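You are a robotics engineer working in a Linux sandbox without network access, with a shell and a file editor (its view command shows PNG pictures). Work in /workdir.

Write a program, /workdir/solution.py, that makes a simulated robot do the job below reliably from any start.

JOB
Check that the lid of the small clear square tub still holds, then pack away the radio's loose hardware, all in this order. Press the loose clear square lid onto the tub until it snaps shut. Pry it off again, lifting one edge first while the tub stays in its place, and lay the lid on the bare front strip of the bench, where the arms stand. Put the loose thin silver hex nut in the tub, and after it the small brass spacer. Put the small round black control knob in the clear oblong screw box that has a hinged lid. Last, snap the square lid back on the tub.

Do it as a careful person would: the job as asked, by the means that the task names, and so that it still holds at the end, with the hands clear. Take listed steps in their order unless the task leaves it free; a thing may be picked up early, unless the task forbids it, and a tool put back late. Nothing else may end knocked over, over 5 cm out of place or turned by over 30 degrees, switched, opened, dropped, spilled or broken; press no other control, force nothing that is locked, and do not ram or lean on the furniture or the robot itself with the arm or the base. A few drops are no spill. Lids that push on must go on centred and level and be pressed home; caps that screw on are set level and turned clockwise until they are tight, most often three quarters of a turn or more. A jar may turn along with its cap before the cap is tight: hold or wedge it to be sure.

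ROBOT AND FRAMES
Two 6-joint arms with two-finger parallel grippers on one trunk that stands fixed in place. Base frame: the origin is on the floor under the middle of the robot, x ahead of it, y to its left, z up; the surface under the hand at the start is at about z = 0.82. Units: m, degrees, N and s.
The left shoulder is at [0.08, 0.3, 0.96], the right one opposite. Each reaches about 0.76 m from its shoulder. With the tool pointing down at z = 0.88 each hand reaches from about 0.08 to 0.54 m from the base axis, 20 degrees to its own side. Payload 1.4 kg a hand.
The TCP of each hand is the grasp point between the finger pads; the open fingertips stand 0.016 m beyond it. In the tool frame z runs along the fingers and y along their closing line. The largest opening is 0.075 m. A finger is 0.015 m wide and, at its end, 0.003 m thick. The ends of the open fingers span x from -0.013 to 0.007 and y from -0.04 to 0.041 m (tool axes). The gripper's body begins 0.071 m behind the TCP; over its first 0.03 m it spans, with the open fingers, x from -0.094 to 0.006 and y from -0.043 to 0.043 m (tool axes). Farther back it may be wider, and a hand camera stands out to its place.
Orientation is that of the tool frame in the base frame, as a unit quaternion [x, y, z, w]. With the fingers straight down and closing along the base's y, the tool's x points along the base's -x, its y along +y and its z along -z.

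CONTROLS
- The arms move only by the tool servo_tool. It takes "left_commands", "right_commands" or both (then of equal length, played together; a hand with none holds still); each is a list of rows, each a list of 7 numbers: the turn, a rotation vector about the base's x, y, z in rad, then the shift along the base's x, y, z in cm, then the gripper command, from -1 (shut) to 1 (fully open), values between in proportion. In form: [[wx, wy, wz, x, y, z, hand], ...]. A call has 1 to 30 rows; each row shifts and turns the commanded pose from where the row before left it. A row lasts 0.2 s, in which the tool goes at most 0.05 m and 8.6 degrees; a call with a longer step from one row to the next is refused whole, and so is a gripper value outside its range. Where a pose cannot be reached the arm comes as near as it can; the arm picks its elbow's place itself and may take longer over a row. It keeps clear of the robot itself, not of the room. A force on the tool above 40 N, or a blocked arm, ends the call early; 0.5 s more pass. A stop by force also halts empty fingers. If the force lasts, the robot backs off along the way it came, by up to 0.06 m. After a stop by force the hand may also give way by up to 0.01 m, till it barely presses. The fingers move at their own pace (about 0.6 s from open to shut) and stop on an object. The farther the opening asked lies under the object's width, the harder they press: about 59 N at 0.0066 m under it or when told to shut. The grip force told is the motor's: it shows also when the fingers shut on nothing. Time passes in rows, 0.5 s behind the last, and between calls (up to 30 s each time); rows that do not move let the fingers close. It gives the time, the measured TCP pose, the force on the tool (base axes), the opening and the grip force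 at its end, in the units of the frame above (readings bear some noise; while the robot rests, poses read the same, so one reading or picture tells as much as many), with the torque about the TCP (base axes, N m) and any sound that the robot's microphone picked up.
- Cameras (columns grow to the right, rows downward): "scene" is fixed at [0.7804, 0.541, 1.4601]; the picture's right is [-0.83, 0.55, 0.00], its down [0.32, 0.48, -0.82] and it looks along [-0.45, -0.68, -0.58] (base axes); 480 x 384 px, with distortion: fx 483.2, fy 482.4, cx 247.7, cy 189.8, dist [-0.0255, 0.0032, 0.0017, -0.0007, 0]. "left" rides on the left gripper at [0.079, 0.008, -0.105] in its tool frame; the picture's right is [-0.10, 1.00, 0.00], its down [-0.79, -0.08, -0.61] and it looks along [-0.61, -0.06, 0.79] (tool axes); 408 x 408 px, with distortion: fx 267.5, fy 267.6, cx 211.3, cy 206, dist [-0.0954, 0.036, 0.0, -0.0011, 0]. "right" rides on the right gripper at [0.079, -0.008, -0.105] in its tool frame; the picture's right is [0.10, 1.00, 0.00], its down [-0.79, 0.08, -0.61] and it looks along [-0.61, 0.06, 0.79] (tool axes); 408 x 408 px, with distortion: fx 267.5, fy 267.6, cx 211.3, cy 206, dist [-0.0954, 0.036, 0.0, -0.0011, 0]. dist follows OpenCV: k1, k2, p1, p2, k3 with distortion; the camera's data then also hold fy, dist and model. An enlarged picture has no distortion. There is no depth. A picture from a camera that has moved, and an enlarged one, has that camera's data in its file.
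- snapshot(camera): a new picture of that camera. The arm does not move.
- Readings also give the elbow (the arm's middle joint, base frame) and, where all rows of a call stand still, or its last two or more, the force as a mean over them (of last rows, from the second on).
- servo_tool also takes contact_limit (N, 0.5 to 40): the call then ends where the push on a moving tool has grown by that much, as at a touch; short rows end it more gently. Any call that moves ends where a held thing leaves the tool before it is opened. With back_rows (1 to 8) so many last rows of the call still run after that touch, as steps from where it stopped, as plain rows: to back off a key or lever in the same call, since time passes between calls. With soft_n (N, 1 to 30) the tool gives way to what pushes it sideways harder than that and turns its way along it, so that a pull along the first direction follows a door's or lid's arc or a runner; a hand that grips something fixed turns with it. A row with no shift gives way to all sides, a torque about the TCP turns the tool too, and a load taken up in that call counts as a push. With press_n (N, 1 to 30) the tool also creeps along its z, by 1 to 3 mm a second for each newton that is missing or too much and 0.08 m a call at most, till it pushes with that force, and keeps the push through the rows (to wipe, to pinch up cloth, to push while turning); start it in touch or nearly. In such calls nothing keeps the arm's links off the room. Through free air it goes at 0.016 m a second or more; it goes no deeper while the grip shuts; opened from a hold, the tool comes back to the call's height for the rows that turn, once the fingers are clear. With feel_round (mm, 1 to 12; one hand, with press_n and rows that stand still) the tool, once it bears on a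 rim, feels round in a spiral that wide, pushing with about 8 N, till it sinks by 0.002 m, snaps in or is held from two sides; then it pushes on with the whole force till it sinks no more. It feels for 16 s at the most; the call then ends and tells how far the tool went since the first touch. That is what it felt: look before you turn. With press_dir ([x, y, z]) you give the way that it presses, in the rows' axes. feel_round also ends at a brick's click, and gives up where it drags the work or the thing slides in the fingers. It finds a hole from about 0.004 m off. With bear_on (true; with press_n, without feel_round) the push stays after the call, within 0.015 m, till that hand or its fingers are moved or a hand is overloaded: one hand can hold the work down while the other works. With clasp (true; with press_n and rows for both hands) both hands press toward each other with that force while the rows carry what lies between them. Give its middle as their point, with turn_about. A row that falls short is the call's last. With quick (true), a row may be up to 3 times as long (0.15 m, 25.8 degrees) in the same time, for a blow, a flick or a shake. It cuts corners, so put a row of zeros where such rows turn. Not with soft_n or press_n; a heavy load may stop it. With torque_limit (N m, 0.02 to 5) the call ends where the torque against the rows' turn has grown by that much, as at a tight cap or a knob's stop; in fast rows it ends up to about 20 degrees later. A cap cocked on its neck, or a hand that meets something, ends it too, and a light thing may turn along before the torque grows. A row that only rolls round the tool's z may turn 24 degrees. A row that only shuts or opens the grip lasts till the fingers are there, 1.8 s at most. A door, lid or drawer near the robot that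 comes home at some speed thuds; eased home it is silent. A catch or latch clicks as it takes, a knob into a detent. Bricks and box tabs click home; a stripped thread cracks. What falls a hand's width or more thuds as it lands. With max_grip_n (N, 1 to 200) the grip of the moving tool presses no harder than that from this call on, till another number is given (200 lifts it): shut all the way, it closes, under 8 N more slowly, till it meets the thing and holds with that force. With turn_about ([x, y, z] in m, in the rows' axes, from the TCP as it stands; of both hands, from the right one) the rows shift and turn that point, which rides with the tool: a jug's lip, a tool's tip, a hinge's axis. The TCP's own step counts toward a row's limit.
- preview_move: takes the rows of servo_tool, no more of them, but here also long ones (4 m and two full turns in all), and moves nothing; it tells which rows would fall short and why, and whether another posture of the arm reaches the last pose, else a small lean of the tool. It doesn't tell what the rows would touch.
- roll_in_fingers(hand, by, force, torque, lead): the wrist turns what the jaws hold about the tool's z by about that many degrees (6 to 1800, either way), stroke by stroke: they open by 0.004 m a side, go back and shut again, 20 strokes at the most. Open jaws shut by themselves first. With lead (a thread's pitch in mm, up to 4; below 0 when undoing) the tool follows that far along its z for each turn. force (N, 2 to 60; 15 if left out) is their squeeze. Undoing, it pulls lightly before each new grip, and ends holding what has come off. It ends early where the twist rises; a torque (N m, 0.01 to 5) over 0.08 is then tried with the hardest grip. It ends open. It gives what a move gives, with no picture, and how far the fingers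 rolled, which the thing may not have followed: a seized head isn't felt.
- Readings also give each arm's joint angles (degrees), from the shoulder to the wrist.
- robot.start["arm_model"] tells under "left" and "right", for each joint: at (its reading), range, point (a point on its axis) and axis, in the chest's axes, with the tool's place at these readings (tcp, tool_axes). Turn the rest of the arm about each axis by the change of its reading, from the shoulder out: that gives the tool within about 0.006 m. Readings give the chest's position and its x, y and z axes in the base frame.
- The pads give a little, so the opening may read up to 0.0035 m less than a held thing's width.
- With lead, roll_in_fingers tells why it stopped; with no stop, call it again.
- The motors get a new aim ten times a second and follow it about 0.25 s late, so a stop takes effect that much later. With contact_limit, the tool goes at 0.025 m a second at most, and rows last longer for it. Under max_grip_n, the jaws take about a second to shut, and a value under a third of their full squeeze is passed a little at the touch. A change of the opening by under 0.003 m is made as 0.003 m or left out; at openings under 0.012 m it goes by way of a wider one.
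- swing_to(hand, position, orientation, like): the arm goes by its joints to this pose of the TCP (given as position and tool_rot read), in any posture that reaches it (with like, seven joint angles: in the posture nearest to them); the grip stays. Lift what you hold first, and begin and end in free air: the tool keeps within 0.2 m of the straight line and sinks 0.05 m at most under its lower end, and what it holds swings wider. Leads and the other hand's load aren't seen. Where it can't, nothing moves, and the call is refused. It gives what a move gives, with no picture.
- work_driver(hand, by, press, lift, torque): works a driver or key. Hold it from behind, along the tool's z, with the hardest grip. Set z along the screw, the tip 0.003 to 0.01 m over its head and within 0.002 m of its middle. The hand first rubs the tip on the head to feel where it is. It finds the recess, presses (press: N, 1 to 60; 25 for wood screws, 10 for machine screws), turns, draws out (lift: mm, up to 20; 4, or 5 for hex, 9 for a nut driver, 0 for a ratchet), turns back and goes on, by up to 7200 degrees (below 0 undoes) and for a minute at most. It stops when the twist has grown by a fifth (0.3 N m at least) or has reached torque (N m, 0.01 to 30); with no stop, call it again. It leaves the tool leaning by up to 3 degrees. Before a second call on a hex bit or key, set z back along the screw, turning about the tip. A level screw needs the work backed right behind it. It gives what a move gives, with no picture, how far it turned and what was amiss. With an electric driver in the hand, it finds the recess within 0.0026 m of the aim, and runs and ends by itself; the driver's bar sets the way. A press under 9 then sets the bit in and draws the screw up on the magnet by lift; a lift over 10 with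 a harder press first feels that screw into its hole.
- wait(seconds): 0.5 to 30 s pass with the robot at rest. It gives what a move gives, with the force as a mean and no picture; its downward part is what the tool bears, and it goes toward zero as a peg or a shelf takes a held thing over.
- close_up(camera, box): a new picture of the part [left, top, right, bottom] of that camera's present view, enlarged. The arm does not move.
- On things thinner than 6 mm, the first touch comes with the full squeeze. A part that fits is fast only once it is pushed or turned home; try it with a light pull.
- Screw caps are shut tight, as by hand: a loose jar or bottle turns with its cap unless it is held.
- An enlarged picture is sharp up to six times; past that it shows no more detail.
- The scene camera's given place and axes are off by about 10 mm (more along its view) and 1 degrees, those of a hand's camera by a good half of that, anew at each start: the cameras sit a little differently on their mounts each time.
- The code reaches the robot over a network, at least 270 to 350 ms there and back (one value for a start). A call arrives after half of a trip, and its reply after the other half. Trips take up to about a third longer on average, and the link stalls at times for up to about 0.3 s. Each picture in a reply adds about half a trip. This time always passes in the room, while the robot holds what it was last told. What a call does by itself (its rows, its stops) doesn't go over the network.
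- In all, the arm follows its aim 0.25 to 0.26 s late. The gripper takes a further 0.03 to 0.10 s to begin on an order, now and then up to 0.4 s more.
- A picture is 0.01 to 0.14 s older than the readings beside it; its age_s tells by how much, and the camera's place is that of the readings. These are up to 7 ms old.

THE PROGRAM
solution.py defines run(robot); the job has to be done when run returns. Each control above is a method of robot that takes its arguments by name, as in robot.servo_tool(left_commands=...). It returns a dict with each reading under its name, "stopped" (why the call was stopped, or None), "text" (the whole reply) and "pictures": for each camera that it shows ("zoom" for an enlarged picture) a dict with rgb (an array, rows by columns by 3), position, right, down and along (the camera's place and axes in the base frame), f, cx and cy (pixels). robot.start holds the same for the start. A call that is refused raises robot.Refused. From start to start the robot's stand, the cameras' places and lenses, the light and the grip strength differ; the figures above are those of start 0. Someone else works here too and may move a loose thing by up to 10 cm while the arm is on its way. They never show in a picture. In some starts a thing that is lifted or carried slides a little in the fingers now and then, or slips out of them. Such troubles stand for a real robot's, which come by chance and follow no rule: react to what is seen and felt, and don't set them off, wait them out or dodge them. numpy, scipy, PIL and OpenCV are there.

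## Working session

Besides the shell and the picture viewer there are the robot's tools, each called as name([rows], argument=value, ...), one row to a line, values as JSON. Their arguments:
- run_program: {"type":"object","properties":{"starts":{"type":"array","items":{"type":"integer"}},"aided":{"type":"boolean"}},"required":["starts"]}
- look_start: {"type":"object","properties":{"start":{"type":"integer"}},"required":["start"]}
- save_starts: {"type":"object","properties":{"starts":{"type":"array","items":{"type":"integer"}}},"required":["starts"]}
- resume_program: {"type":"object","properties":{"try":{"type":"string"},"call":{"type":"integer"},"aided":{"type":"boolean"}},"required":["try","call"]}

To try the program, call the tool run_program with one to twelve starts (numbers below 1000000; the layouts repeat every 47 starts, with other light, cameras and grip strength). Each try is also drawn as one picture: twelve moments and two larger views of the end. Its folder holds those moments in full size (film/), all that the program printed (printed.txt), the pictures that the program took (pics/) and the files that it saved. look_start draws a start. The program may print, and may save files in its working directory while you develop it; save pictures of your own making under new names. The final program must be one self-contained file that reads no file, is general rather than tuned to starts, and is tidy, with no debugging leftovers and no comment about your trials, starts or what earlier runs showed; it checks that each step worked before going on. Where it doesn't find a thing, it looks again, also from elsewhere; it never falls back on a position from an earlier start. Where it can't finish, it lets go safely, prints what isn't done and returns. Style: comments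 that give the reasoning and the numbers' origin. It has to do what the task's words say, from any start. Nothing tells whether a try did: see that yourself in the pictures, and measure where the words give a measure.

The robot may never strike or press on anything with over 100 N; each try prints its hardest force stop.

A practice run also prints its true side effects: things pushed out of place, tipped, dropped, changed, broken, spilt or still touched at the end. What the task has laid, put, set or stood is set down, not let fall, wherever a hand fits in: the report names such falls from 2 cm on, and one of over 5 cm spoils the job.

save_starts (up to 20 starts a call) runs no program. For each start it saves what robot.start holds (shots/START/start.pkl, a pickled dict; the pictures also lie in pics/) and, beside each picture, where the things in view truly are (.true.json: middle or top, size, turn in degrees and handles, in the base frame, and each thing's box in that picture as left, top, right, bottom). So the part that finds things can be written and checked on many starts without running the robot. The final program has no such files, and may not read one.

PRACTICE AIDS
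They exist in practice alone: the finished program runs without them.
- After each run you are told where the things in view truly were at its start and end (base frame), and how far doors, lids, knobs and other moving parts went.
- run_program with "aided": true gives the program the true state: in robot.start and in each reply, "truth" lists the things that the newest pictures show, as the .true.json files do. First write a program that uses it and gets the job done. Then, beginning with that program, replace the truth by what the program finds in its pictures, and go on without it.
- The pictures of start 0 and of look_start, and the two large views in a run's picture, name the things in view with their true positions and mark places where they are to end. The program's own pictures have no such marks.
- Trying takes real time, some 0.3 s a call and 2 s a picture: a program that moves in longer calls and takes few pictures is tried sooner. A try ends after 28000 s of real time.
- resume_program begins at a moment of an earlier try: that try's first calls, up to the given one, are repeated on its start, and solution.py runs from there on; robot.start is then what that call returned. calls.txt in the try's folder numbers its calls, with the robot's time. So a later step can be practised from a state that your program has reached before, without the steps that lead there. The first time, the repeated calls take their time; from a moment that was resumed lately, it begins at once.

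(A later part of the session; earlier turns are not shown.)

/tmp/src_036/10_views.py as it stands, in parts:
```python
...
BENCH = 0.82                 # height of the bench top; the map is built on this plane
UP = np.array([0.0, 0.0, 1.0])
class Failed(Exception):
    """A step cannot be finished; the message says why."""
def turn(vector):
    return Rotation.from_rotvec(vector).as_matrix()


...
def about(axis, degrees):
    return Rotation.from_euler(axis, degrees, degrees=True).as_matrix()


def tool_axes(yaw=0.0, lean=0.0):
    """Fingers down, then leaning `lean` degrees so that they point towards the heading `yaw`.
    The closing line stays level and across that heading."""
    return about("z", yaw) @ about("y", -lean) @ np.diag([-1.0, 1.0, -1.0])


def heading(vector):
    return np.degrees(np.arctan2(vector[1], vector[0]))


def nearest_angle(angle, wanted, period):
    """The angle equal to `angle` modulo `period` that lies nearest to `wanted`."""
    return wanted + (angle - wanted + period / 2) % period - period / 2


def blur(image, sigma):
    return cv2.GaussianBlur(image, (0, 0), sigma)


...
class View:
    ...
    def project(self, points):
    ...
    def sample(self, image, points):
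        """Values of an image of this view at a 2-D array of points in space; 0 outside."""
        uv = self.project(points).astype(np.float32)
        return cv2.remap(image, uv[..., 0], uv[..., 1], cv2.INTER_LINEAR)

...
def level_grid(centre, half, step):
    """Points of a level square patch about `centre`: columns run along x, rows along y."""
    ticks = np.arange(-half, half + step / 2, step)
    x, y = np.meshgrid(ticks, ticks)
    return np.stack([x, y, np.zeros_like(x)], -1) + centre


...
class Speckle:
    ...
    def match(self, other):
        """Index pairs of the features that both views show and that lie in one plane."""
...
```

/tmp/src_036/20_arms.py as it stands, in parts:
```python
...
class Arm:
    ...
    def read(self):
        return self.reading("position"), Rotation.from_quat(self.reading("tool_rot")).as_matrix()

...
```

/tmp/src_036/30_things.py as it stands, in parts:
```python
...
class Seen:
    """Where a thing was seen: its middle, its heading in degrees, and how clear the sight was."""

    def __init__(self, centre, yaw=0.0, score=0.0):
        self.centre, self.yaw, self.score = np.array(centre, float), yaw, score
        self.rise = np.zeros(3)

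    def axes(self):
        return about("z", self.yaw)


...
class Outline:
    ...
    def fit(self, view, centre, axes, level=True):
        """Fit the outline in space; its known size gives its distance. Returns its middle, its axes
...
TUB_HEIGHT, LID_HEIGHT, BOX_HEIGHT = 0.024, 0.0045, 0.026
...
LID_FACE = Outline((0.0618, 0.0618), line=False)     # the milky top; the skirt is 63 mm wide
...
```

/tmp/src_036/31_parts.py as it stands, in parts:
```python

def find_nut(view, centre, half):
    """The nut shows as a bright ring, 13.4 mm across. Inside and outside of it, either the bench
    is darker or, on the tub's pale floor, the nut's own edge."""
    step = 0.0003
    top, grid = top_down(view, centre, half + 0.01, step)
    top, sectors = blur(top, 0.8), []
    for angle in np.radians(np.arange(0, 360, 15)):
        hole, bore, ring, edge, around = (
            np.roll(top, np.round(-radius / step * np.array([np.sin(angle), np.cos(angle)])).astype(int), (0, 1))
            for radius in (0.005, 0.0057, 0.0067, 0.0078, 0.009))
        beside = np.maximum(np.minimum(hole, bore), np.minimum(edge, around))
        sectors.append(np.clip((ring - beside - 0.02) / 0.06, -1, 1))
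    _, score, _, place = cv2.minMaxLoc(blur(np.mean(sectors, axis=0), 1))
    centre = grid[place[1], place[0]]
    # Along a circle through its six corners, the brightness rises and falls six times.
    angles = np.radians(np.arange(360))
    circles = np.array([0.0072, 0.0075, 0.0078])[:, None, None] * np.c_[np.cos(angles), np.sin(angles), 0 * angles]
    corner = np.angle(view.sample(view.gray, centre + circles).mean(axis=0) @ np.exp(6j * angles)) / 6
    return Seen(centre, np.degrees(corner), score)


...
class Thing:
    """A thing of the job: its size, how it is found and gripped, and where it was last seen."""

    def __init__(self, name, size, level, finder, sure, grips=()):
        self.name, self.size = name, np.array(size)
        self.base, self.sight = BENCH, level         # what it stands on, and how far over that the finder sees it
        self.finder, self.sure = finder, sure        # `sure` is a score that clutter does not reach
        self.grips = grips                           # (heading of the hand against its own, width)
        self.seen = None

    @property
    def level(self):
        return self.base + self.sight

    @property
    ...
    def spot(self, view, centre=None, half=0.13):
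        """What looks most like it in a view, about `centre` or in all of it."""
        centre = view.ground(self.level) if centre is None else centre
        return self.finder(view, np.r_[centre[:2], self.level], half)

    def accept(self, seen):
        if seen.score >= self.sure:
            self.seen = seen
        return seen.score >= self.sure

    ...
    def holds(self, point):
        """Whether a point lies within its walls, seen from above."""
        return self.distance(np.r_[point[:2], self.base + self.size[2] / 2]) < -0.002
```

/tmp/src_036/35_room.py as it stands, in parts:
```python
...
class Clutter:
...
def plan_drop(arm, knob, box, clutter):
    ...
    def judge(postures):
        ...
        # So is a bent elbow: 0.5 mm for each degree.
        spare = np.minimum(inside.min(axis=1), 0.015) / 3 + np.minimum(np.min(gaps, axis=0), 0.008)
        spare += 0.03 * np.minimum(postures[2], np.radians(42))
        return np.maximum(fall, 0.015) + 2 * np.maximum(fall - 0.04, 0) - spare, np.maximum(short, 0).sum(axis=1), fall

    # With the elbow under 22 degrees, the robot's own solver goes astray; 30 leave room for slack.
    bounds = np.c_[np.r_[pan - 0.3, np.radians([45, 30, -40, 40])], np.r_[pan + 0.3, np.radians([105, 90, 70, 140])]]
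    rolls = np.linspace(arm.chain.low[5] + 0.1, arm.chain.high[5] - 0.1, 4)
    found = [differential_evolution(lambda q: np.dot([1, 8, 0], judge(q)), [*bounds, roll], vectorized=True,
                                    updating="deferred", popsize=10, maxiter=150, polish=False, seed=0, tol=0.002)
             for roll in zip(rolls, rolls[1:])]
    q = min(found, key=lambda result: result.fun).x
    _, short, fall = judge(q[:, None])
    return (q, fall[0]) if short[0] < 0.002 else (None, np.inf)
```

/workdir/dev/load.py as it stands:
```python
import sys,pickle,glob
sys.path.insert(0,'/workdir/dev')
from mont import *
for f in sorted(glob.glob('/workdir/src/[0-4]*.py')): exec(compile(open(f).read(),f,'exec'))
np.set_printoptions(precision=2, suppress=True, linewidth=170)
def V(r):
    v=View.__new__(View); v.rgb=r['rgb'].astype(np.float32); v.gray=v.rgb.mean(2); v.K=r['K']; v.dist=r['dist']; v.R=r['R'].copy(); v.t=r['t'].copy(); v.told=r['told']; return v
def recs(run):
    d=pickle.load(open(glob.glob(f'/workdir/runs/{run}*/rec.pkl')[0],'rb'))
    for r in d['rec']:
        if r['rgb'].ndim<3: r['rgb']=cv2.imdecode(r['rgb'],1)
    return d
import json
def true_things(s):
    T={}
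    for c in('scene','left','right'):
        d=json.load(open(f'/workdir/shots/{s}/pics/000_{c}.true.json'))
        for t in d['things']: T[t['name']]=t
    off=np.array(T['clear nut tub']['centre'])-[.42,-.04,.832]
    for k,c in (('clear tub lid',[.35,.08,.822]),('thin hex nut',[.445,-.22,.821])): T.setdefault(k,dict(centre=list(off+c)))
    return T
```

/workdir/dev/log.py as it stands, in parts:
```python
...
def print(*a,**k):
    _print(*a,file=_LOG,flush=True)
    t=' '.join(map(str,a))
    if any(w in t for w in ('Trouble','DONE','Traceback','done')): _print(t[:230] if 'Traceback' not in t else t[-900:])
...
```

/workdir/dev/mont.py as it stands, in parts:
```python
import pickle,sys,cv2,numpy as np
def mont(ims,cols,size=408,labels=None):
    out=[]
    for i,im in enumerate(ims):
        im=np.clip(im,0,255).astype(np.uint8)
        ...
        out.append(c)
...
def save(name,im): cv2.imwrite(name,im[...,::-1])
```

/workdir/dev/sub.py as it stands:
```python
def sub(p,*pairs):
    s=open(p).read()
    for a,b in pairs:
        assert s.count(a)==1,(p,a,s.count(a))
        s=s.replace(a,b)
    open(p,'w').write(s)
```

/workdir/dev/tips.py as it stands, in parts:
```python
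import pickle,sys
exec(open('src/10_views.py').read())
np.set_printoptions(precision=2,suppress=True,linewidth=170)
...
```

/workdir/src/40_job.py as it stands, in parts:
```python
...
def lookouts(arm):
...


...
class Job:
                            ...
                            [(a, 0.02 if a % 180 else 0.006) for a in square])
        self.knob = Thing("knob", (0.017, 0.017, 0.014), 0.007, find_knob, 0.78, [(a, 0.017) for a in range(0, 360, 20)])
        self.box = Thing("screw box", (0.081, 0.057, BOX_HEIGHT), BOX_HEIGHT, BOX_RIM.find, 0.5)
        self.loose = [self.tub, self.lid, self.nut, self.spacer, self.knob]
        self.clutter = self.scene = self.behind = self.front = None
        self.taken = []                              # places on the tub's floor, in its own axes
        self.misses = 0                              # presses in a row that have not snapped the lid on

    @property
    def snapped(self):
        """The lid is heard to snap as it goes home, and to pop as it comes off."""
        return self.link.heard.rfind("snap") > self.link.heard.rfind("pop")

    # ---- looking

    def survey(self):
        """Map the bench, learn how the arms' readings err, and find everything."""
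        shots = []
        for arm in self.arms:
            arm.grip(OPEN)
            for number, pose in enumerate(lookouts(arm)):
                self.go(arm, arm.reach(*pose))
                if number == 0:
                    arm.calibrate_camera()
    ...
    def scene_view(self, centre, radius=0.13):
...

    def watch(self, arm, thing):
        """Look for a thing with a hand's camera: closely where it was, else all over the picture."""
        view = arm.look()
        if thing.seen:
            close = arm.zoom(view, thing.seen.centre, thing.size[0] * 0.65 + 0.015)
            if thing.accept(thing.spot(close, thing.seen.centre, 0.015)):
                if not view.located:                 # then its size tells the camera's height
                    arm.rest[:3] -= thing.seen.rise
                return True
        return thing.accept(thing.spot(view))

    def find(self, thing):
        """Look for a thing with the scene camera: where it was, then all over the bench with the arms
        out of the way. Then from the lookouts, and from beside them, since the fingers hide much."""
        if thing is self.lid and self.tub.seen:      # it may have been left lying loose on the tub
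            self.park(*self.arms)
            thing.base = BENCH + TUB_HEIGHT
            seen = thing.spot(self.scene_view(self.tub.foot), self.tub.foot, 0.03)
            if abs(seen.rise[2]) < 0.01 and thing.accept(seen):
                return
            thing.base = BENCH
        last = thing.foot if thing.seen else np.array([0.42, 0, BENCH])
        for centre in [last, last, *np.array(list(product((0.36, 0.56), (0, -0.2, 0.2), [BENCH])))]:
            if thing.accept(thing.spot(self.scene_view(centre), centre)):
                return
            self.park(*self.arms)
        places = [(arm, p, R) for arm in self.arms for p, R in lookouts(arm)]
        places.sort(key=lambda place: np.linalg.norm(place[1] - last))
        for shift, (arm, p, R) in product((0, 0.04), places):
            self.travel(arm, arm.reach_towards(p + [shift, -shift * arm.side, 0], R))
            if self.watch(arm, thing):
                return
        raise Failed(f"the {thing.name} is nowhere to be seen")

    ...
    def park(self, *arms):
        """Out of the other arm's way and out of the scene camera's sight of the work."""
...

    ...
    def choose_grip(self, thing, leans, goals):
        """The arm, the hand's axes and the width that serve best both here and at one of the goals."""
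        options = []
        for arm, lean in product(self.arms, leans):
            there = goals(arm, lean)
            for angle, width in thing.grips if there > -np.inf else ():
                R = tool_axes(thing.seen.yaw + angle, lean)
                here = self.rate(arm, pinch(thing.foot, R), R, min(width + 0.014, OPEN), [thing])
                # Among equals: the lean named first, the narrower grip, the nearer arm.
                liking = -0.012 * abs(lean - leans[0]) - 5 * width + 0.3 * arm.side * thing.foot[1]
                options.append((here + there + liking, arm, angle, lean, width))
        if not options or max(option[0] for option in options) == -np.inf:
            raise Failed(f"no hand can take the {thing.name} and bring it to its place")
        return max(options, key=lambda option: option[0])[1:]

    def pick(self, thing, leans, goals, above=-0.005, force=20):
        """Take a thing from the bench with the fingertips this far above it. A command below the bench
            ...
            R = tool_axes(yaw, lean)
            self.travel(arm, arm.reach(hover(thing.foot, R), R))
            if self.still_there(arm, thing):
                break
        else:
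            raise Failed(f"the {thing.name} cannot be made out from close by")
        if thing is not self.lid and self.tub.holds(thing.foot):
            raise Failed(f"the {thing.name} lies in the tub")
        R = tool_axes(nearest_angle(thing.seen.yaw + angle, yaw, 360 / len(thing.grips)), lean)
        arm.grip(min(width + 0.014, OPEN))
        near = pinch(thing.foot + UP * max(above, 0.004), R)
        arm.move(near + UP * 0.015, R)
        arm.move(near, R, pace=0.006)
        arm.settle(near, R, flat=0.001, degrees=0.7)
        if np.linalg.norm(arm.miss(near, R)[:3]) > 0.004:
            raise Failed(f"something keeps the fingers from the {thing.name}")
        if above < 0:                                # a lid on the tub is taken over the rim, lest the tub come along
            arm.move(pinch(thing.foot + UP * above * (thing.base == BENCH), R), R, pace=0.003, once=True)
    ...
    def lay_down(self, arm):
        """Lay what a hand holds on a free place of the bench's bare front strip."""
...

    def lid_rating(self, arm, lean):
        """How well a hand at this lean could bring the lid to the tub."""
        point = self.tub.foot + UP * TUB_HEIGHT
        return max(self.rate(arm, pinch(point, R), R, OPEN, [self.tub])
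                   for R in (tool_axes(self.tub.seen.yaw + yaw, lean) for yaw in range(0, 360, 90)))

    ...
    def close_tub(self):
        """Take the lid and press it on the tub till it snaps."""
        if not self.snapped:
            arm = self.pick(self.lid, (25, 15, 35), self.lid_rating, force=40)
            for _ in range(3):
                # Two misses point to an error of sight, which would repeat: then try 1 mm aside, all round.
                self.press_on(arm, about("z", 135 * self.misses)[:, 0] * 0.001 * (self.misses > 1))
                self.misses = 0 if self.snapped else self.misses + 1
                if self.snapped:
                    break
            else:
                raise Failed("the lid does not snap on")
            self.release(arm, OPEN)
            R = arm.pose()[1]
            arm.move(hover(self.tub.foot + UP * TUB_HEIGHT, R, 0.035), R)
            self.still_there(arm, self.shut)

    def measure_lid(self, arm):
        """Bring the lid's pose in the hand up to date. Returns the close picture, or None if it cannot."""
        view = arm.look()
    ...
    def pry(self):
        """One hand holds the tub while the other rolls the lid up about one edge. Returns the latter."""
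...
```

```bash
cd /workdir && for s in 25 26 27 28; do echo "== $s"; grep -A7 "FORCED" runs/037_start$s/log.txt | cut -c1-190 | grep -vE "^--" | head -26; done | head -75; python3 - <<'E'
exec(open('/workdir/dev/load.py').read())
import re
ims=[];tags=[]
for s in (25,26,27):
    log=open(f'/workdir/runs/037_start{s}/log.txt').read()
    n=int(re.findall(r'#(\d+) \d+s FORCED',log)[-1])
    R=[r for r in recs(f'037_start{s}')['rec'] if int(re.match(r'\d+',r['tag'])[0])>n]
    z=[r for r in R if 'zooms' in r['tag']][0]; h=[r for r in R if 'look' in r['tag']][:2]
    for r in [z]+h: ims.append(r['rgb']); tags.append(f"{s} {r['tag']}")
save('/workdir/m0.png',mont(ims,3,420,tags))
E
```

```text
== 25
   #59 121s FORCED SLIP lid l [382.1 -92.3 886.3] h1 l26 tip49.2 [true [386. -89. 845.] y-90.0 t6 z[0.839, 0.852]]
Trouble while trying to snap the lid on the tub: forced slip.
   #60 123s grip 12 gap 11.9 l [381.8 -92.5 886.3] h1 l26 tip49.2 F [-0.7  1.9  0.6]
   #63 132s grip plan lid right (0, 25, 0.063)
   #65 137s at r [398.5 -91.8 880.6] h1 l25 tip43.5 miss [ 1.9  0.2 -1.5] [-0.2 -0.1  0.1]
   #67 137s see lid NO 0.00 [402.4 -95.6 824.5] y2.2 rise2.7 [true [386. -89. 845.] y-90.0 t6 z[0.839, 0.852]]
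   #67 137s see lid NO 0.00 [ 552.8 -180.3  824.5] y24.0 rise0.0 [true [386. -89. 845.] y-90.0 t6 z[0.839, 0.852]]
   #67 137s FIND lid
== 26
   #141 239s FORCED SLIP lid l [ 372.  -122.3  884.1] h-93 l47 tip49.0 [true [ 385. -151.  835.] y-180.0 t21 z[0.82, 0.85]]
Trouble while trying to pry the lid off and lay it on the front strip: forced slip.
   #142 242s grip 12 gap 12.0 l [ 371.8 -122.6  884.2] h-93 l47 tip49.0 F [-2.3  1.8 -0.2]
   #145 250s FIND lid
   #147 250s see lid NO 0.00 [ 401.6 -110.   824.5] y85.5 rise5.5 [true [ 385. -151.  835.] y-180.0 t21 z[0.82, 0.85]]
   #148 250s see lid NO 0.00 [ 401.6 -110.   824.5] y85.5 rise5.7 [true [ 385. -151.  835.] y-180.0 t21 z[0.82, 0.85]]
   #149 250s see lid NO 0.00 [ 401.5 -110.1  824.5] y85.6 rise6.5 [true [ 385. -151.  835.] y-180.0 t21 z[0.82, 0.85]]
   #150 250s see lid NO 0.00 [ 401.6 -110.1  824.5] y85.4 rise5.3 [true [ 385. -151.  835.] y-180.0 t21 z[0.82, 0.85]]
== 27
   #63 125s FORCED SLIP lid l [422.3   8.8 870.5] h-0 l25 tip33.5 [true [420.  10. 844.] y-90.0 t0 z[0.842, 0.846]]
Trouble while trying to snap the lid on the tub: forced slip.
   #64 127s grip 12 gap 12.0 l [422.3   8.7 870.6] h-0 l25 tip33.6 F [ 2.  -1.8 -0.8]
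   #68 136s grip plan lid left (270, 25, 0.063)
   #70 142s at l [424.7  -2.8 881.5] h-90 l25 tip44.4 miss [-0.3 -0.3 -0.6] [-0.4 -0.  -0.3]
   #72 142s see lid NO 0.00 [429.2  -4.1 824.5] y-0.4 rise-0.4 [true [420.  10. 844.] y-90.0 t0 z[0.842, 0.846]]
   #72 142s see lid NO 0.00 [ 539.6 -118.4  824.5] y15.6 rise2.1 [true [420.  10. 844.] y-90.0 t0 z[0.842, 0.846]]
   #72 142s FIND lid
   #152 267s FORCED SLIP lid l [405.1  23.8 892. ] h-94 l48 tip57.3 [true [400.  -9. 844.] y-96.0 t8 z[0.836, 0.852]]
Trouble while trying to pry the lid off and lay it on the front strip: forced slip.
   #153 269s grip 12 gap 12.0 l [405.2  23.9 892. ] h-94 l48 tip57.3 F [ 0.  -0.5 -0.5]
   #156 277s FIND lid
   #158 277s see lid NO 0.00 [412.   30.  824.5] y87.0 rise6.9 [true [400.  -9. 844.] y-96.0 t8 z[0.836, 0.852]]
   #159 277s see lid NO 0.00 [412.   30.  824.5] y87.0 rise7.3 [true [400.  -9. 844.] y-96.0 t8 z[0.836, 0.852]]
   #160 277s see lid NO 0.00 [412.   30.  824.5] y87.1 rise7.0 [true [400.  -9. 844.] y-96.0 t8 z[0.836, 0.852]]
   #161 277s see lid NO 0.00 [ 492.2 -178.5  824.5] y81.8 rise-12.0 [true [400.  -9. 844.] y-96.0 t8 z[0.836, 0.852]]
== 28
   #56 116s FORCED SLIP lid r [430.4  44.7 875. ] h-0 l26 tip38.0 [true [433.  44. 822.] y-91.0 t0 z[0.82, 0.824]]
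Trouble while trying to snap the lid on the tub: forced slip.
   #57 118s grip 12 gap 12.2 r [429.6  44.7 875. ] h-0 l26 tip37.9 F [-1.1  0.  -1.2]
   #60 126s grip plan lid right (90, 25, 0.063)
   #62 132s at r [434.6  58.5 886.3] h90 l25 tip49.3 miss [2.7 2.3 4.3] [ 0.2  0.  -0. ]
   #64 132s see lid ok 1.00 [432.7  44.1 824.5] y-0.7 rise-0.4 [true [433.  44. 822.] y-91.0 t0 z[0.82, 0.824]]
   #68 138s settle r True [-0.2  0.2 -0.7] [0.  0.2 0. ]
   #70 142s grip 0 gap 62.1 r [432.6  40.6 836.6] h89 l25 tip-0.5 F [-2.5 -3.   3.7]
   #180 333s FORCED SLIP spacer l [474.  -53.1 886. ] h-93 l31 tip49.2 [true [475. -66. 824.] y28.0 t120 z[0.82, 0.828]]
Trouble while trying to put the spacer in the tub: forced slip.
   #181 336s grip 12 gap 12.2 l [474.3 -52.7 886.1] h-93 l31 tip49.3 F [0.4 0.3 0.1]
   #186 349s at r [477.  -30.5 882.3] h87 l20 tip45.2 miss [2.8 2.3 0.2] [ 0.4 -0.6  0.1]
   #188 349s see tub ok 1.00 [473.5 -45.1 844. ] y86.9 rise-0.4 [true [474. -46. 832.] y-93.0 t0 z[0.82, 0.844]]
   #190 349s FIND spacer
   #191 349s see spacer NO 0.00 [0. 0. 0.] y0.0 rise0.0 [true [475. -66. 824.] y28.0 t120 z[0.82, 0.828]]
   #193 357s see spacer NO 0.00 [0. 0. 0.] y0.0 rise0.0 [true [475. -66. 824.] y28.0 t120 z[0.82, 0.828]]
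   #219 413s FORCED SLIP knob l [700.3  50.7 947.9] h-35 l65 tip116.1 [true [759.  44. 828.] y-60.0 t180 z[0.821, 0.835]]
Trouble while trying to put the knob in the screw box: forced slip.
   #220 414s grip 12 gap 12.2 l [700.3  50.8 947.8] h-35 l65 tip116.0 F [-2.3  0.4  0. ]
   #223 422s drop plan left [ 2.  0. 13.] ('fall 41', array([754.5,   5.9, 870. ]), array([ 22.9,  77.4,  30.2,   2.8,  79.9, -39.8]))
   #223 422s drop plan right [ 2.  0. 13.] ('fall 45', array([770.7, -39.3, 872.4]), array([ 18.4,  76.7,  30. ,   3.6,  72. , -45.2]))
Trouble while trying to put the knob in the screw box: no hand can take the knob and bring it to its place.
   #225 437s drop plan left [ 2.  0. 13.] ('fall 41', array([754.5,   5.9, 870. ]), array([ 22.9,  77.4,  30.2,   2.8,  79.9, -39.8]))
   #225 437s drop plan right [ 2.  0. 13.] ('fall 45', array([770.7, -39.3, 872.4]), array([ 18.4,  76.7,  30. ,   3.6,  72. , -45.2]))
```

View /workdir/m0.png

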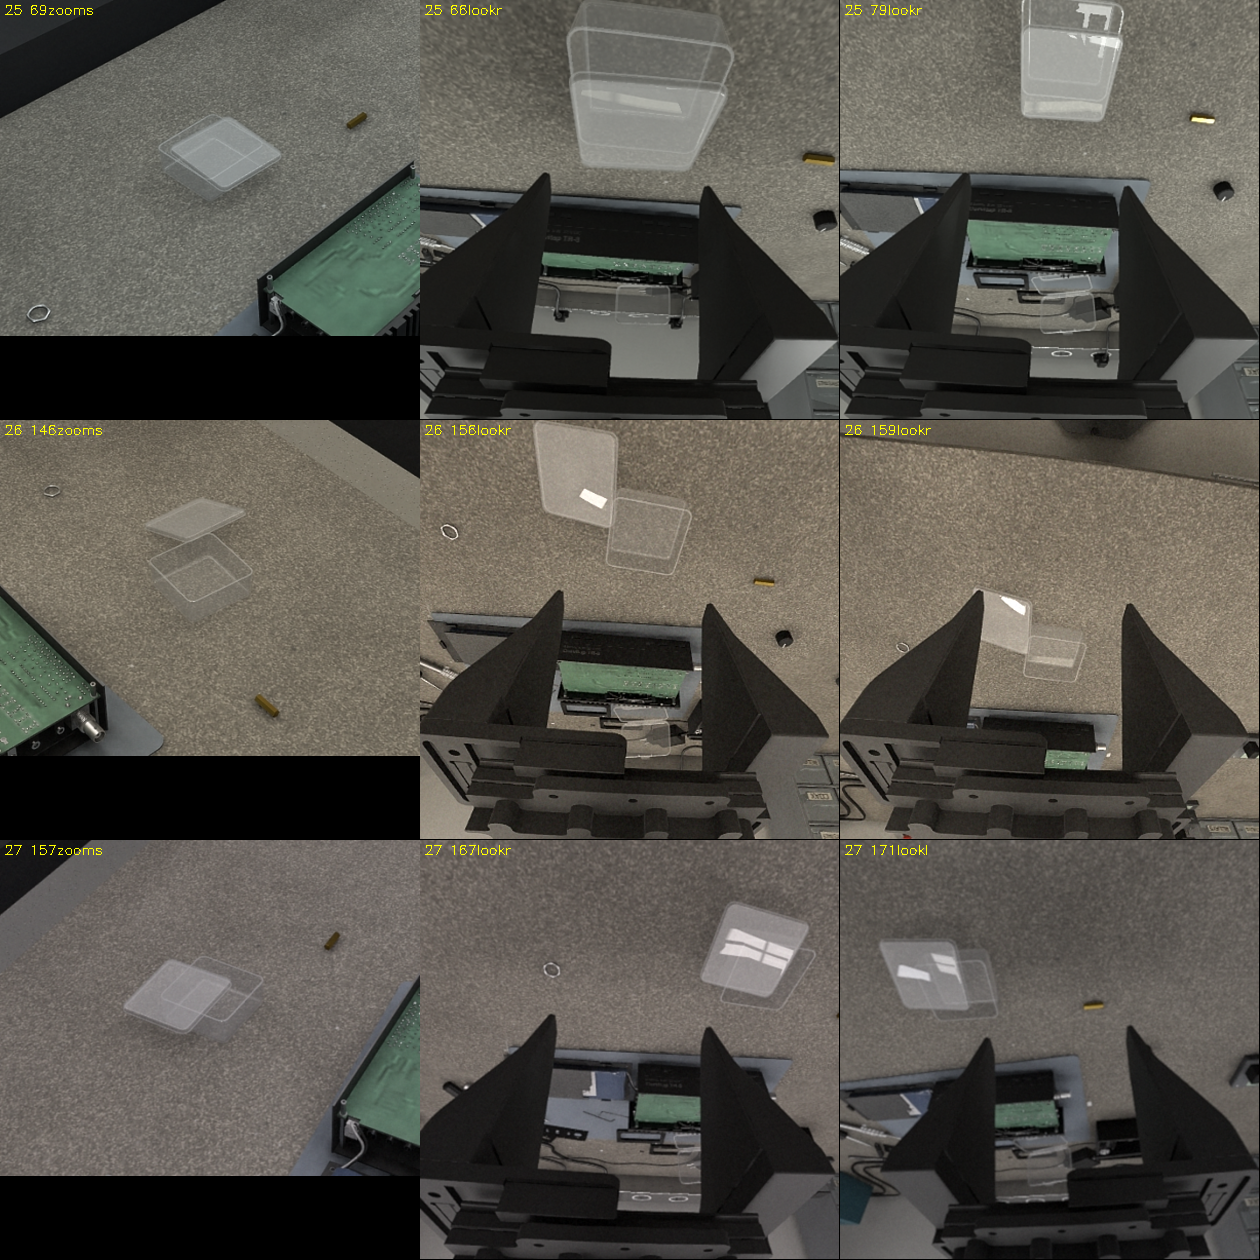

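```bash
cd /workdir && cp /tmp/src_036/40_job.py src/40_job.py && python3 - <<'E'
exec(open('dev/sub.py').read())
sub('src/30_things.py',
('''    """Where a thing was seen: its middle, its heading in degrees, and how clear the sight was."""

    def __init__(self, centre, yaw=0.0, score=0.0):
        self.centre, self.yaw, self.score = np.array(centre, float), yaw, score
        self.rise = np.zeros(3)

    def axes(self):
        return about("z", self.yaw)
''','''    """Where a thing was seen: its middle, its heading in degrees, and how clear the sight was."""

    def __init__(self, centre, yaw=0.0, score=0.0, tilt=np.eye(3)):
        self.centre, self.yaw, self.score, self.tilt = np.array(centre, float), yaw, score, tilt
        self.rise = np.zeros(3)

    def axes(self):
        return self.tilt @ about("z", self.yaw)
'''))
sub('src/31_parts.py',
('''def find_nut(view, centre, half):''','''def find_fallen_lid(view, centre, half):
    """A lid that has slipped may lie on the tub's rim or lean on something. This searches all poses
    for a milky square with a step in brightness all round."""
    light = np.log(blur(view.gray, 0.001 * view.K[0, 0] / np.linalg.norm(view.t - centre)) + 5)
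    ticks = np.linspace(-0.024, 0.024, 7)
    face = np.array(list(product(ticks[::2], ticks[::2], [0])))
    inner, outer = (np.concatenate([np.c_[np.full(7, out), ticks, np.zeros(7)] @ about("z", yaw)
                                    for yaw in range(0, 360, 90)]) for out in (0.029, 0.034))

    def poses(x):                                    # x, y, its lowest edge's height, two tilts, its heading
        axes = turn(x[3:5].T @ np.eye(2, 3)) @ turn(np.outer(x[5], UP))
        return np.c_[x[:2].T, BENCH + LID_HEIGHT + x[2] + 0.03 * np.abs(axes[:, 2, :2]).sum(axis=1)], axes

    def misfit(x):
        middle, axes = poses(x)
        on, inside, outside = (view.sample(light, points @ axes.transpose(0, 2, 1) + middle[:, None])
                               for points in (face, inner, outer))
        milky = np.percentile(on, 25, axis=1) - np.percentile(outside, 40, axis=1)
        return -np.clip((inside - outside) / 0.16, -1, 1).mean(axis=1) - np.clip(milky / 0.24, 0, 1)

    bounds = [*(centre[:2, None] + [-half, half]), (0, TUB_HEIGHT + 0.002), (-0.6, 0.6), (-0.6, 0.6), (-0.9, 0.9)]
    found = min((differential_evolution(misfit, bounds, "rand1bin", vectorized=True, updating="deferred", popsize=20,
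                                        maxiter=300, polish=False, seed=seed) for seed in range(2)), key=lambda r: r.fun)
    middle, axes, pieces = LID_FACE.fit(view, *(part[0] for part in poses(found.x[:, None])), level=False)
    tilt = turn(np.cross(UP, axes[:, 2]) / np.sinc(np.arccos(min(axes[2, 2], 1)) / np.pi))
    return Seen(middle, heading(tilt.T @ axes[:, 0]), min(-found.fun - 0.9, len(pieces) / 16), tilt)


def find_nut(view, centre, half):'''))
E
cat > dev/fallen.py <<'E'
exec(open('/workdir/dev/load.py').read())
import re,time
ims=[];tags=[]
for s in sys.argv[1:]:
    log=open(f'/workdir/runs/{s}/log.txt').read()
    for n in map(int,re.findall(r'#(\d+) \d+s FORCED SLIP lid',log)):
        R=[r for r in recs(s)['rec'] if int(re.match(r'\d+',r['tag'])[0])>n]
        z=[r for r in R if 'zooms' in r['tag']][:1]; h=[r for r in R if 'zooms' not in r['tag']][:2]
        for r in z+h:
            T=r['truth']['clear tub lid']; v=V(r); half=.08 if 'zooms' in r['tag'] else .03
            c=np.array(T['centre'])+np.array([.5,-.4,0])*half; t=time.time(); f=find_fallen_lid(v,c,half); A=f.axes()
            print(s,r['tag'],'%.2f'%f.score,(f.centre-A[:,2]*.00225-T['centre'])*1e3,'tilt %.0f/%s yaw %.0f/%s'%(np.degrees(np.arccos(A[2,2])),T['tilt'],f.yaw%90,T['yaw']%90),'%.1fs'%(time.time()-t))
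            im=r['rgb'].copy(); P=v.project(f.centre+np.array([[1,1],[1,-1],[-1,-1],[-1,1]])*.031@A[:,:2].T); cv2.polylines(im,[np.int32(P)],True,(255,0,0),1); ims.append(im); tags.append(r['tag'])
save('/workdir/m0.png',mont(ims,6,250,tags))
E
python3 dev/fallen.py 037_start25 037_start26 037_start27 037_start28
```

```text
Traceback (most recent call last):
TypeError: find_fallen_lid.<locals>.misfit() takes 1 positional argument but 9 were given

The above exception was the direct cause of the following exception:

Traceback (most recent call last):
TypeError: The map-like callable must be of the form f(func, iterable)

The above exception was the direct cause of the following exception:

Traceback (most recent call last):
  File "/workdir/dev/fallen.py", line 11, in <module>
    c=np.array(T['centre'])+np.array([.5,-.4,0])*half; t=time.time(); f=find_fallen_lid(v,c,half); A=f.axes()
                                                                        ~~~~~~~~~~~~~~~^^^^^^^^^^
  File "/workdir/src/31_parts.py", line 24, in find_fallen_lid
    found = min((differential_evolution(misfit, bounds, "rand1bin", vectorized=True, updating="deferred", popsize=20,
  File "/workdir/src/31_parts.py", line 24, in <genexpr>
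    found = min((differential_evolution(misfit, bounds, "rand1bin", vectorized=True, updating="deferred", popsize=20,
                 ~~~~~~~~~~~~~~~~~~~~~~^^^^^^^^^^^^^^^^^^^^^^^^^^^^^^^^^^^^^^^^^^^^^^^^^^^^^^^^^^^^^^^^^^^^^^^^^^^^^^
RuntimeError: The map-like callable must be of the form f(func, iterable), returning a sequence of numbers the same length as 'iterable'
```

```bash
cd /workdir && sed -i 's/bounds, "rand1bin", vectorized/bounds, strategy="rand1bin", vectorized/' src/31_parts.py && python3 dev/fallen.py 037_start25 037_start26 037_start27 037_start28 2>&1 | tail -20
```

```text
037_start25 69zooms 1.10 [ 1.29 -1.69  0.62] tilt 6/6 yaw 0/0.0 0.6s
037_start25 66lookr 1.10 [ 0.27 -1.   -0.07] tilt 7/6 yaw 90/0.0 0.5s
037_start25 67zoomr 1.10 [ 0.45 -0.98  0.05] tilt 6/6 yaw 0/0.0 0.7s
037_start26 146zooms 0.98 [43.76 68.42 67.01] tilt 20/21 yaw 2/0.0 0.9s
037_start26 156lookr 1.10 [-11.76   4.67   6.06] tilt 20/21 yaw 0/0.0 0.3s
037_start26 157zoomr 1.10 [-10.95   3.29   4.  ] tilt 22/21 yaw 1/0.0 0.3s
037_start27 74zooms 1.10 [ 5.44 -2.43  0.42] tilt 1/0 yaw 89/0.0 0.5s
037_start27 71lookl 1.10 [ 4.26 -0.8  -1.18] tilt 1/0 yaw 90/0.0 0.3s
037_start27 72zooml 1.10 [ 4.28 -1.24 -1.33] tilt 1/0 yaw 0/0.0 0.4s
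037_start27 157zooms 1.10 [ 3.44  2.03 -3.02] tilt 7/8 yaw 84/84.0 0.4s
037_start27 167lookr 1.10 [ 2.22 -3.57  3.98] tilt 8/8 yaw 84/84.0 0.3s
037_start27 168zoomr 1.10 [ 3.44 -1.13  2.18] tilt 7/8 yaw 83/84.0 0.3s
037_start28 134zooms 0.81 [-4.47  4.76 -8.17] tilt 0/0 yaw 86/85.0 0.9s
037_start28 63lookr 1.10 [-0.14  0.34 -0.27] tilt 0/0 yaw 89/89.0 0.5s
037_start28 64zoomr 0.96 [-0.36  0.63 -0.54] tilt 1/0 yaw 90/89.0 0.9s
```

View /workdir/m0.png

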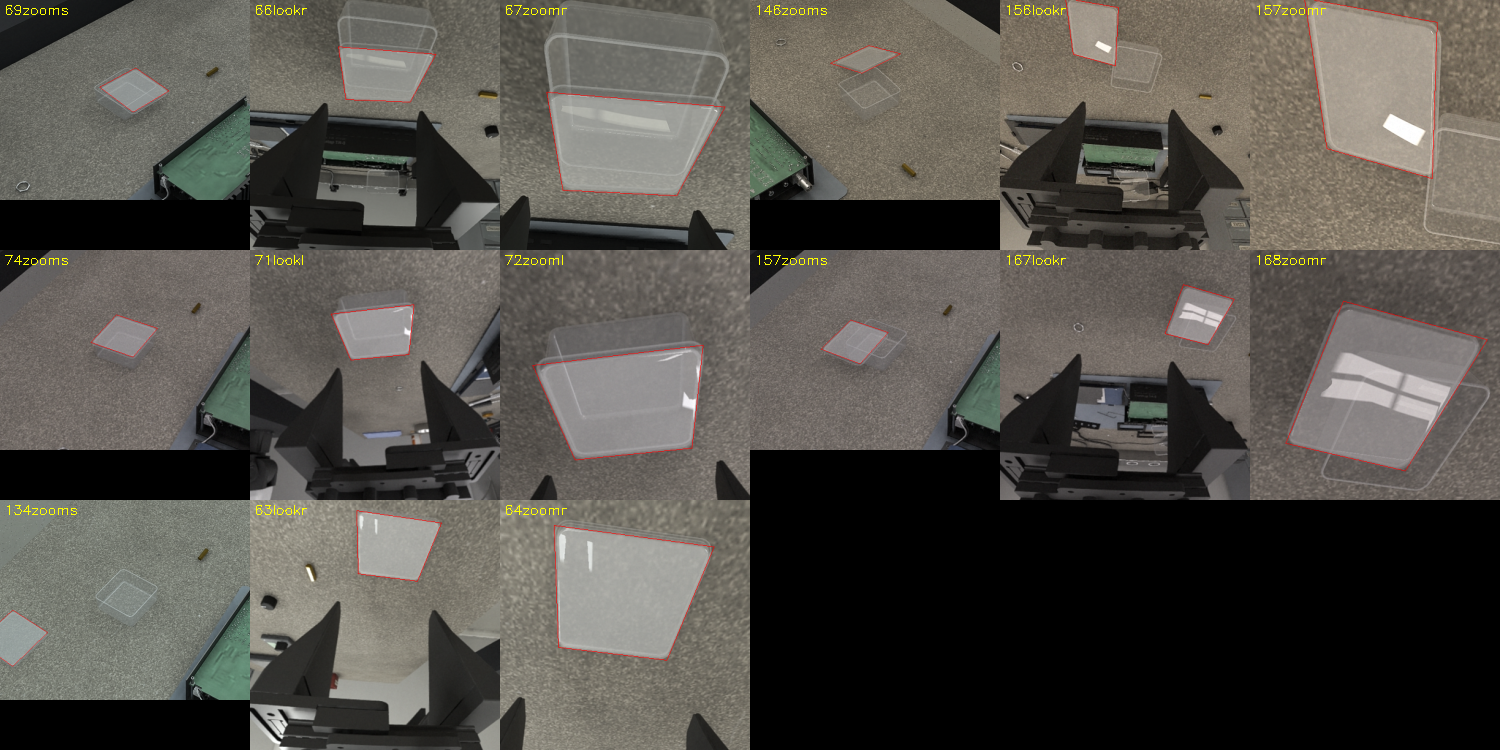

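```bash
cd /workdir && python3 - <<'E'
exec(open('dev/sub.py').read())
sub('src/31_parts.py',
('''    found = min((differential_evolution(misfit, bounds, strategy="rand1bin", vectorized=True, updating="deferred", popsize=20,
                                        maxiter=300, polish=False, seed=seed) for seed in range(2)), key=lambda r: r.fun)
    middle, axes, pieces = LID_FACE.fit(view, *(part[0] for part in poses(found.x[:, None])), level=False)
''','''    found = min((evolve(misfit, bounds, strategy="rand1bin", popsize=20, maxiter=300, seed=seed) for seed in range(2)),
                key=lambda result: result.fun)
    rough = [part[0] for part in poses(found.x[:, None])]
    middle, axes, pieces = LID_FACE.fit(view, *rough, level=False)
    if abs(middle[2] - rough[0][2]) > 0.008:         # seen edge on, its skirt makes it seem large and near
        middle, axes = rough
'''),
('''    """A thing of the job: its size, how it is found and gripped, and where it was last seen."""

    def __init__(self, name, size, level, finder, sure, grips=()):
        self.name, self.size = name, np.array(size)
        self.base, self.sight = BENCH, level         # what it stands on, and how far over that the finder sees it
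''','''    """A thing of the job: its size, how it is found and gripped, and where it was last seen."""

    def __init__(self, name, size, sight, finder, sure, grips=()):
        self.name, self.size = name, np.array(size)
        self.sight, self.level = sight, BENCH + sight    # how far over its foot, and how high, the finder sees it
'''),
('''    @property
    def level(self):
        return self.base + self.sight

    @property
    def foot(self):
        return np.r_[self.seen.centre[:2], self.base]
''','''    @property
    def foot(self):
        return self.seen.centre - self.seen.tilt[:, 2] * self.sight
'''),
('''    def accept(self, seen):''','''    def spot_again(self, view, half):
        """The same about the place where it was last."""
        seen = self.spot(view, self.foot, half)
        if self.name == "lid" and seen.score < self.sure:
            return find_fallen_lid(view, self.seen.centre, min(half, 0.08))
        return seen

    def accept(self, seen):'''),
("np.r_[point[:2], self.base + self.size[2] / 2]","np.r_[point[:2], BENCH + self.size[2] / 2]"))
sub('src/10_views.py',
('''def blur(image, sigma):''','''def evolve(cost, bounds, **options):
    """A global search; `cost` takes many candidates at once, one in each column."""
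    return differential_evolution(cost, bounds, vectorized=True, updating="deferred", polish=False, **options)


def blur(image, sigma):'''))
sub('src/35_room.py',
('''    found = [differential_evolution(lambda q: np.dot([1, 8, 0], judge(q)), [*bounds, roll], vectorized=True,
                                    updating="deferred", popsize=10, maxiter=150, polish=False, seed=0, tol=0.002)
''','''    found = [evolve(lambda q: np.dot([1, 8, 0], judge(q)), [*bounds, roll], popsize=10, maxiter=150, seed=0, tol=0.002)
'''))
sub('src/40_job.py',
("if thing.accept(thing.spot(close, thing.seen.centre, 0.015)):","if thing.accept(thing.spot_again(close, 0.015)):"),
("""        if thing is self.lid and self.tub.seen:      # it may have been left lying loose on the tub
            self.park(*self.arms)
            on_tub = self.shut.spot(self.scene_view(self.tub.foot), self.tub.foot, 0.02).score > self.shut.sure
            thing.base = BENCH + on_tub * (TUB_HEIGHT - 0.002)
        last = thing.foot if thing.seen else np.array([0.42, 0, BENCH])
        for centre in [last, last, *np.array(list(product((0.36, 0.56), (0, -0.2, 0.2), [BENCH])))]:
            if thing.accept(thing.spot(self.scene_view(centre), centre)):
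                return
            self.park(*self.arms)
        places = [(arm, p, R) for arm in self.arms for p, R in lookouts(arm)]
        places.sort(key=lambda place: np.linalg.norm(place[1] - last))
""","""        for _ in range(2 if thing.seen else 0):
            if thing.accept(thing.spot_again(self.scene_view(thing.foot), 0.13)):
                return
            self.park(*self.arms)
        for centre in np.array(list(product((0.36, 0.56), (0, -0.2, 0.2), [BENCH]))):
            if thing.accept(thing.spot(self.scene_view(centre), centre)):
                return
        places = [(arm, p, R) for arm in self.arms for p, R in lookouts(arm)]
        if thing.seen:
            places.sort(key=lambda place: np.linalg.norm(place[1] - thing.foot))
"""),
("""            thing.base = BENCH
""",""),
("""                R = tool_axes(thing.seen.yaw + angle, lean)
                here""","""                R = thing.seen.tilt @ tool_axes(thing.seen.yaw + angle, lean)
                here"""),
("""        R = tool_axes(nearest_angle(thing.seen.yaw + angle, yaw, 360 / len(thing.grips)), lean)
""","""        R = thing.seen.tilt @ tool_axes(nearest_angle(thing.seen.yaw + angle, yaw, 360 / len(thing.grips)), lean)
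"""),
("""        if self.snapped:
            self.lay_down(self.pry())
        if not self.lid_on_strip():
            self.lay_down(self.pick(self.lid, (25, 15, 35), lambda arm, lean: 0, force=40))
            if not self.lid_on_strip():
                raise Failed("the lid does not lie on the front strip")

    def lid_on_strip(self):
        self.find(self.lid)
        return self.lid.foot[0] < self.front + 0.15 and not self.tub.holds(self.lid.foot)
""","""        self.lay_down(self.pry() if self.snapped else self.take_lid(lambda arm, lean: 0))
        self.find(self.lid)
        if self.lid.foot[0] > self.front + 0.15 or self.lid.foot[2] > BENCH + 0.008:
            raise Failed("the lid does not lie on the front strip")
"""),
("""            arm = self.pick(self.lid, (25, 15, 35), self.lid_rating, force=40)
""","""            arm = self.take_lid(self.lid_rating)
"""),
("""    def lid_rating(self, arm, lean):""","""    def take_lid(self, goals):
        return self.pick(self.lid, (25, 15, 35), goals, force=40)

    def lid_rating(self, arm, lean):"""))
E
cat > /tmp/fp.py <<'E'
exec(open('/workdir/dev/load.py').read())
for s in sys.argv[1:]:
    out=[]
    R=[r for r in recs(s)['rec'] if 'zoom' in r['tag'] and 'clear tub lid' in r['truth']]
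    for r in R[::2]:
        T=r['truth']; c=np.array(T['clear nut tub']['centre']); v=V(r); uv=v.project(c)
        if np.linalg.norm(c-T['clear tub lid']['centre'])<.125 or not (0<uv[0]<v.gray.shape[1] and 0<uv[1]<v.gray.shape[0]): continue
        out.append('%s %.2f'%(r['tag'][-5:],find_fallen_lid(v,c,.03).score))
    print(s,out)
E
python3 /tmp/fp.py 036_start13 036_start20 036_start21 036_start22 036_start23 036_start29 033_start17 2>&1 | tail; python3 dev/fallen.py 037_start26
```

```text
036_start13 ['zoomr 0.90', 'zooms 0.00']
036_start20 ['zooms 0.44', 'zooms 0.05', 'zooms 0.50', 'zoomr 0.81', 'zoomr 0.90', 'zoomr 0.79', 'zoomr 0.74']
036_start21 ['zoomr 0.62', 'zooms 0.62', 'zooms 0.49', 'zoomr 0.83', 'zoomr 0.88', 'zooms 0.81', 'zoomr 0.81']
036_start22 ['zooml 0.96', 'zooms 0.64', 'zoomr 0.87', 'zoomr 0.69', 'zooms 0.00', 'zooml 0.56']
036_start23 ['zoomr 0.94', 'zooms 0.00', 'zooms 0.32', 'zooms 0.75', 'zoomr 0.88', 'zooml 0.56', 'zooml 0.75', 'zoomr 0.77']
036_start29 ['zoomr 0.81', 'zooms 0.09', 'zooms 0.05', 'zoomr 0.75', 'zoomr 0.88', 'zooms 0.56', 'zooml 0.94']
033_start17 ['zooml 0.97', 'zooms 0.10', 'zooms 0.00', 'zoomr 0.88', 'zooml 0.69', 'zooml 0.85']
037_start26 146zooms 0.98 [ 7.32 23.15 18.6 ] tilt 19/21 yaw 0/0.0 0.9s
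037_start26 156lookr 1.10 [-11.76   4.67   6.06] tilt 20/21 yaw 0/0.0 0.3s
037_start26 157zoomr 1.10 [-10.95   3.29   4.  ] tilt 22/21 yaw 1/0.0 0.3s
```

```bash
cd /workdir && cat > /tmp/fp.py <<'E'
exec(open('/workdir/dev/load.py').read())
import re
def terms(v,f):
    A=f.axes(); light=np.log(blur(v.gray, 0.001*v.K[0,0]/np.linalg.norm(v.t-f.centre))+5)
    g=level_grid(np.zeros(3),.045,.001); out=np.abs(g).max(2); top=v.sample(light,g@A.T+f.centre); ok=top>np.log(6)
    on=top[(out<.026)&ok]; around=top[(abs(out-.039)<.004)&ok]
    if len(on)<50 or len(around)<50: return 'none'
    _,_,p=LID_FACE.fit(v,f.centre,A,level=False)
    return '%.2f(m%.2f/%.2f p%d c%.2f t%.0f)'%(f.score,np.percentile(on,10)-np.percentile(around,30),np.percentile(on,30)-np.percentile(around,30),len(p),np.median(p) if len(p) else 0,np.degrees(np.arccos(A[2,2])))
for s in sys.argv[1:]:
    out=[]
    if s.startswith('037'):
        log=open(f'/workdir/runs/{s}/log.txt').read()
        for n in map(int,re.findall(r'#(\d+) \d+s FORCED SLIP lid',log)):
            R=[r for r in recs(s)['rec'] if int(re.match(r'\d+',r['tag'])[0])>n]
            for r in [r for r in R if 'zooms' in r['tag']][:1]+[r for r in R if 'zoom' in r['tag'] and 'zooms' not in r['tag']][:1]:
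                v=V(r); out.append(r['tag'][-1]+terms(v,find_fallen_lid(v,np.array(r['truth']['clear tub lid']['centre']),.03)))
    else:
      for r in [r for r in recs(s)['rec'] if 'zoom' in r['tag'] and 'clear tub lid' in r['truth']][::2]:
        T=r['truth']; c=np.array(T['clear nut tub']['centre']); v=V(r); uv=v.project(c)
        if np.linalg.norm(c-T['clear tub lid']['centre'])<.125 or not (0<uv[0]<v.gray.shape[1] and 0<uv[1]<v.gray.shape[0]): continue
        f=find_fallen_lid(v,c,.03)
        if f.score>.6: out.append(r['tag'][-1]+terms(v,f))
    print(s,*out)
E
python3 /tmp/fp.py 037_start25 037_start26 037_start27 037_start28 036_start13 036_start20 036_start21 036_start22 036_start23 036_start29 033_start17 2>&1 | tail -12
```

```text
037_start25 s1.10(m0.33/0.34 p20 c0.18 t8) r1.10(m0.33/0.34 p18 c0.23 t6)
037_start26 s1.02(m0.22/0.24 p18 c0.16 t19) r1.10(m0.32/0.33 p18 c0.28 t20)
037_start27 s1.10(m0.31/0.32 p20 c0.15 t1) l1.10(m0.43/0.45 p20 c0.26 t1) s1.10(m0.29/0.31 p18 c0.15 t7) r1.10(m0.42/0.48 p20 c0.25 t15)
037_start28 s0.81(m0.25/0.25 p14 c0.20 t5) r1.10(m0.36/0.37 p20 c0.28 t1)
036_start13 r0.90(m-0.01/0.04 p15 c3.22 t26)
036_start20 r0.81(m-0.20/-0.05 p13 c2.90 t28) r0.90(m0.03/0.10 p16 c2.80 t44) r0.79(m0.43/0.50 p16 c1.08 t47) r0.74(m-1.08/0.02 p13 c2.59 t12)
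036_start21 r0.62(m-0.07/0.04 p0 c0.00 t24) s0.62(m-0.16/0.07 p10 c2.92 t24) r0.83(m-0.83/0.05 p14 c1.82 t21) r0.88(m0.99/1.09 p14 c0.90 t33) s0.81(m-0.63/0.16 p13 c0.32 t20) r0.81(m-0.04/0.03 p13 c2.67 t46)
036_start22 l0.96(m-0.06/0.01 p15 c2.88 t20) s0.64(m0.04/0.11 p14 c0.13 t26) r0.87(m-1.20/-0.17 p15 c1.69 t37) r0.69(m1.26/1.41 p11 c0.59 t31)
036_start23 r0.94(m-0.12/-0.04 p14 c2.72 t15) s0.75(m0.23/0.31 p12 c0.53 t40) r0.88(m-0.18/0.03 p12 c2.85 t32) l0.75(m0.36/0.48 p13 c0.23 t29) r0.77(m-1.13/-0.38 p13 c0.17 t7)
036_start29 r0.81(m-0.12/-0.05 p13 c2.81 t11) r0.75(m-0.88/0.08 p11 c1.17 t13) r0.88(m0.79/0.88 p14 c0.96 t29) l0.94(m-0.00/0.07 p15 c3.13 t26)
033_start17 l0.97(m-0.06/0.01 p17 c2.96 t20) r0.88(m-0.35/-0.12 p14 c2.60 t35) l0.69(m0.15/0.22 p11 c1.60 t48) l0.85(m0.23/0.29 p14 c0.33 t41)
```

```bash
cd /workdir && python3 - <<'E'
exec(open('dev/sub.py').read())
sub('src/31_parts.py',
('''        return -np.clip((inside - outside) / 0.16, -1, 1).mean(axis=1) - np.clip(milky / 0.24, 0, 1)
''','''        # A step of over 0.7 is that to a black finger, or to nothing at the picture's edge.
        return -(np.interp(inside - outside, (-0.16, 0.16, 0.6, 0.8), (-1, 1, 1, 0)).mean(axis=1)
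                 + np.interp(milky, (0, 0.24, 0.6, 0.8), (0, 1, 1, 0)))
'''),
("min(-found.fun - 0.9, len(pieces) / 16)","min(-found.fun - 0.9, np.sum(pieces < 0.7) / 17)"))
E
python3 /tmp/fp.py 037_start25 037_start26 037_start27 037_start28 036_start13 036_start20 036_start21 036_start22 036_start23 036_start29 033_start17 033_start10 033_start18 2>&1 | tail -14
```

```text
037_start25 s1.10(m0.33/0.34 p20 c0.18 t8) r1.06(m0.33/0.34 p18 c0.23 t6)
037_start26 s1.02(m0.22/0.24 p18 c0.16 t19) r1.06(m0.32/0.33 p18 c0.28 t20)
037_start27 s1.10(m0.31/0.32 p20 c0.15 t1) l1.10(m0.43/0.45 p20 c0.26 t1) s1.06(m0.29/0.31 p18 c0.15 t7) r1.10(m0.41/0.46 p20 c0.27 t8)
037_start28 s0.78(m0.24/0.25 p14 c0.20 t2) r1.10(m0.36/0.37 p20 c0.28 t1)
036_start13
036_start20 r0.65(m0.15/0.20 p12 c0.28 t17)
036_start21 r0.64(m0.14/0.16 p15 c0.17 t15) r0.65(m0.26/0.30 p11 c0.26 t31) s0.76(m-0.63/0.16 p13 c0.32 t20)
036_start22 r0.65(m0.38/0.41 p10 c0.20 t30)
036_start23 r0.71(m0.21/0.23 p13 c0.28 t18) l0.65(m0.30/0.36 p11 c0.20 t42)
036_start29
033_start17 r0.82(m-0.04/0.06 p18 c0.26 t11) l0.62(m0.17/0.26 p13 c0.25 t44)
033_start10 s0.71(m-0.78/0.17 p14 c0.24 t19) r0.70(m-0.06/0.05 p13 c0.19 t13)
033_start18 r0.61(m0.07/0.12 p14 c0.17 t6) r0.71(m0.31/0.37 p12 c0.27 t32)
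```

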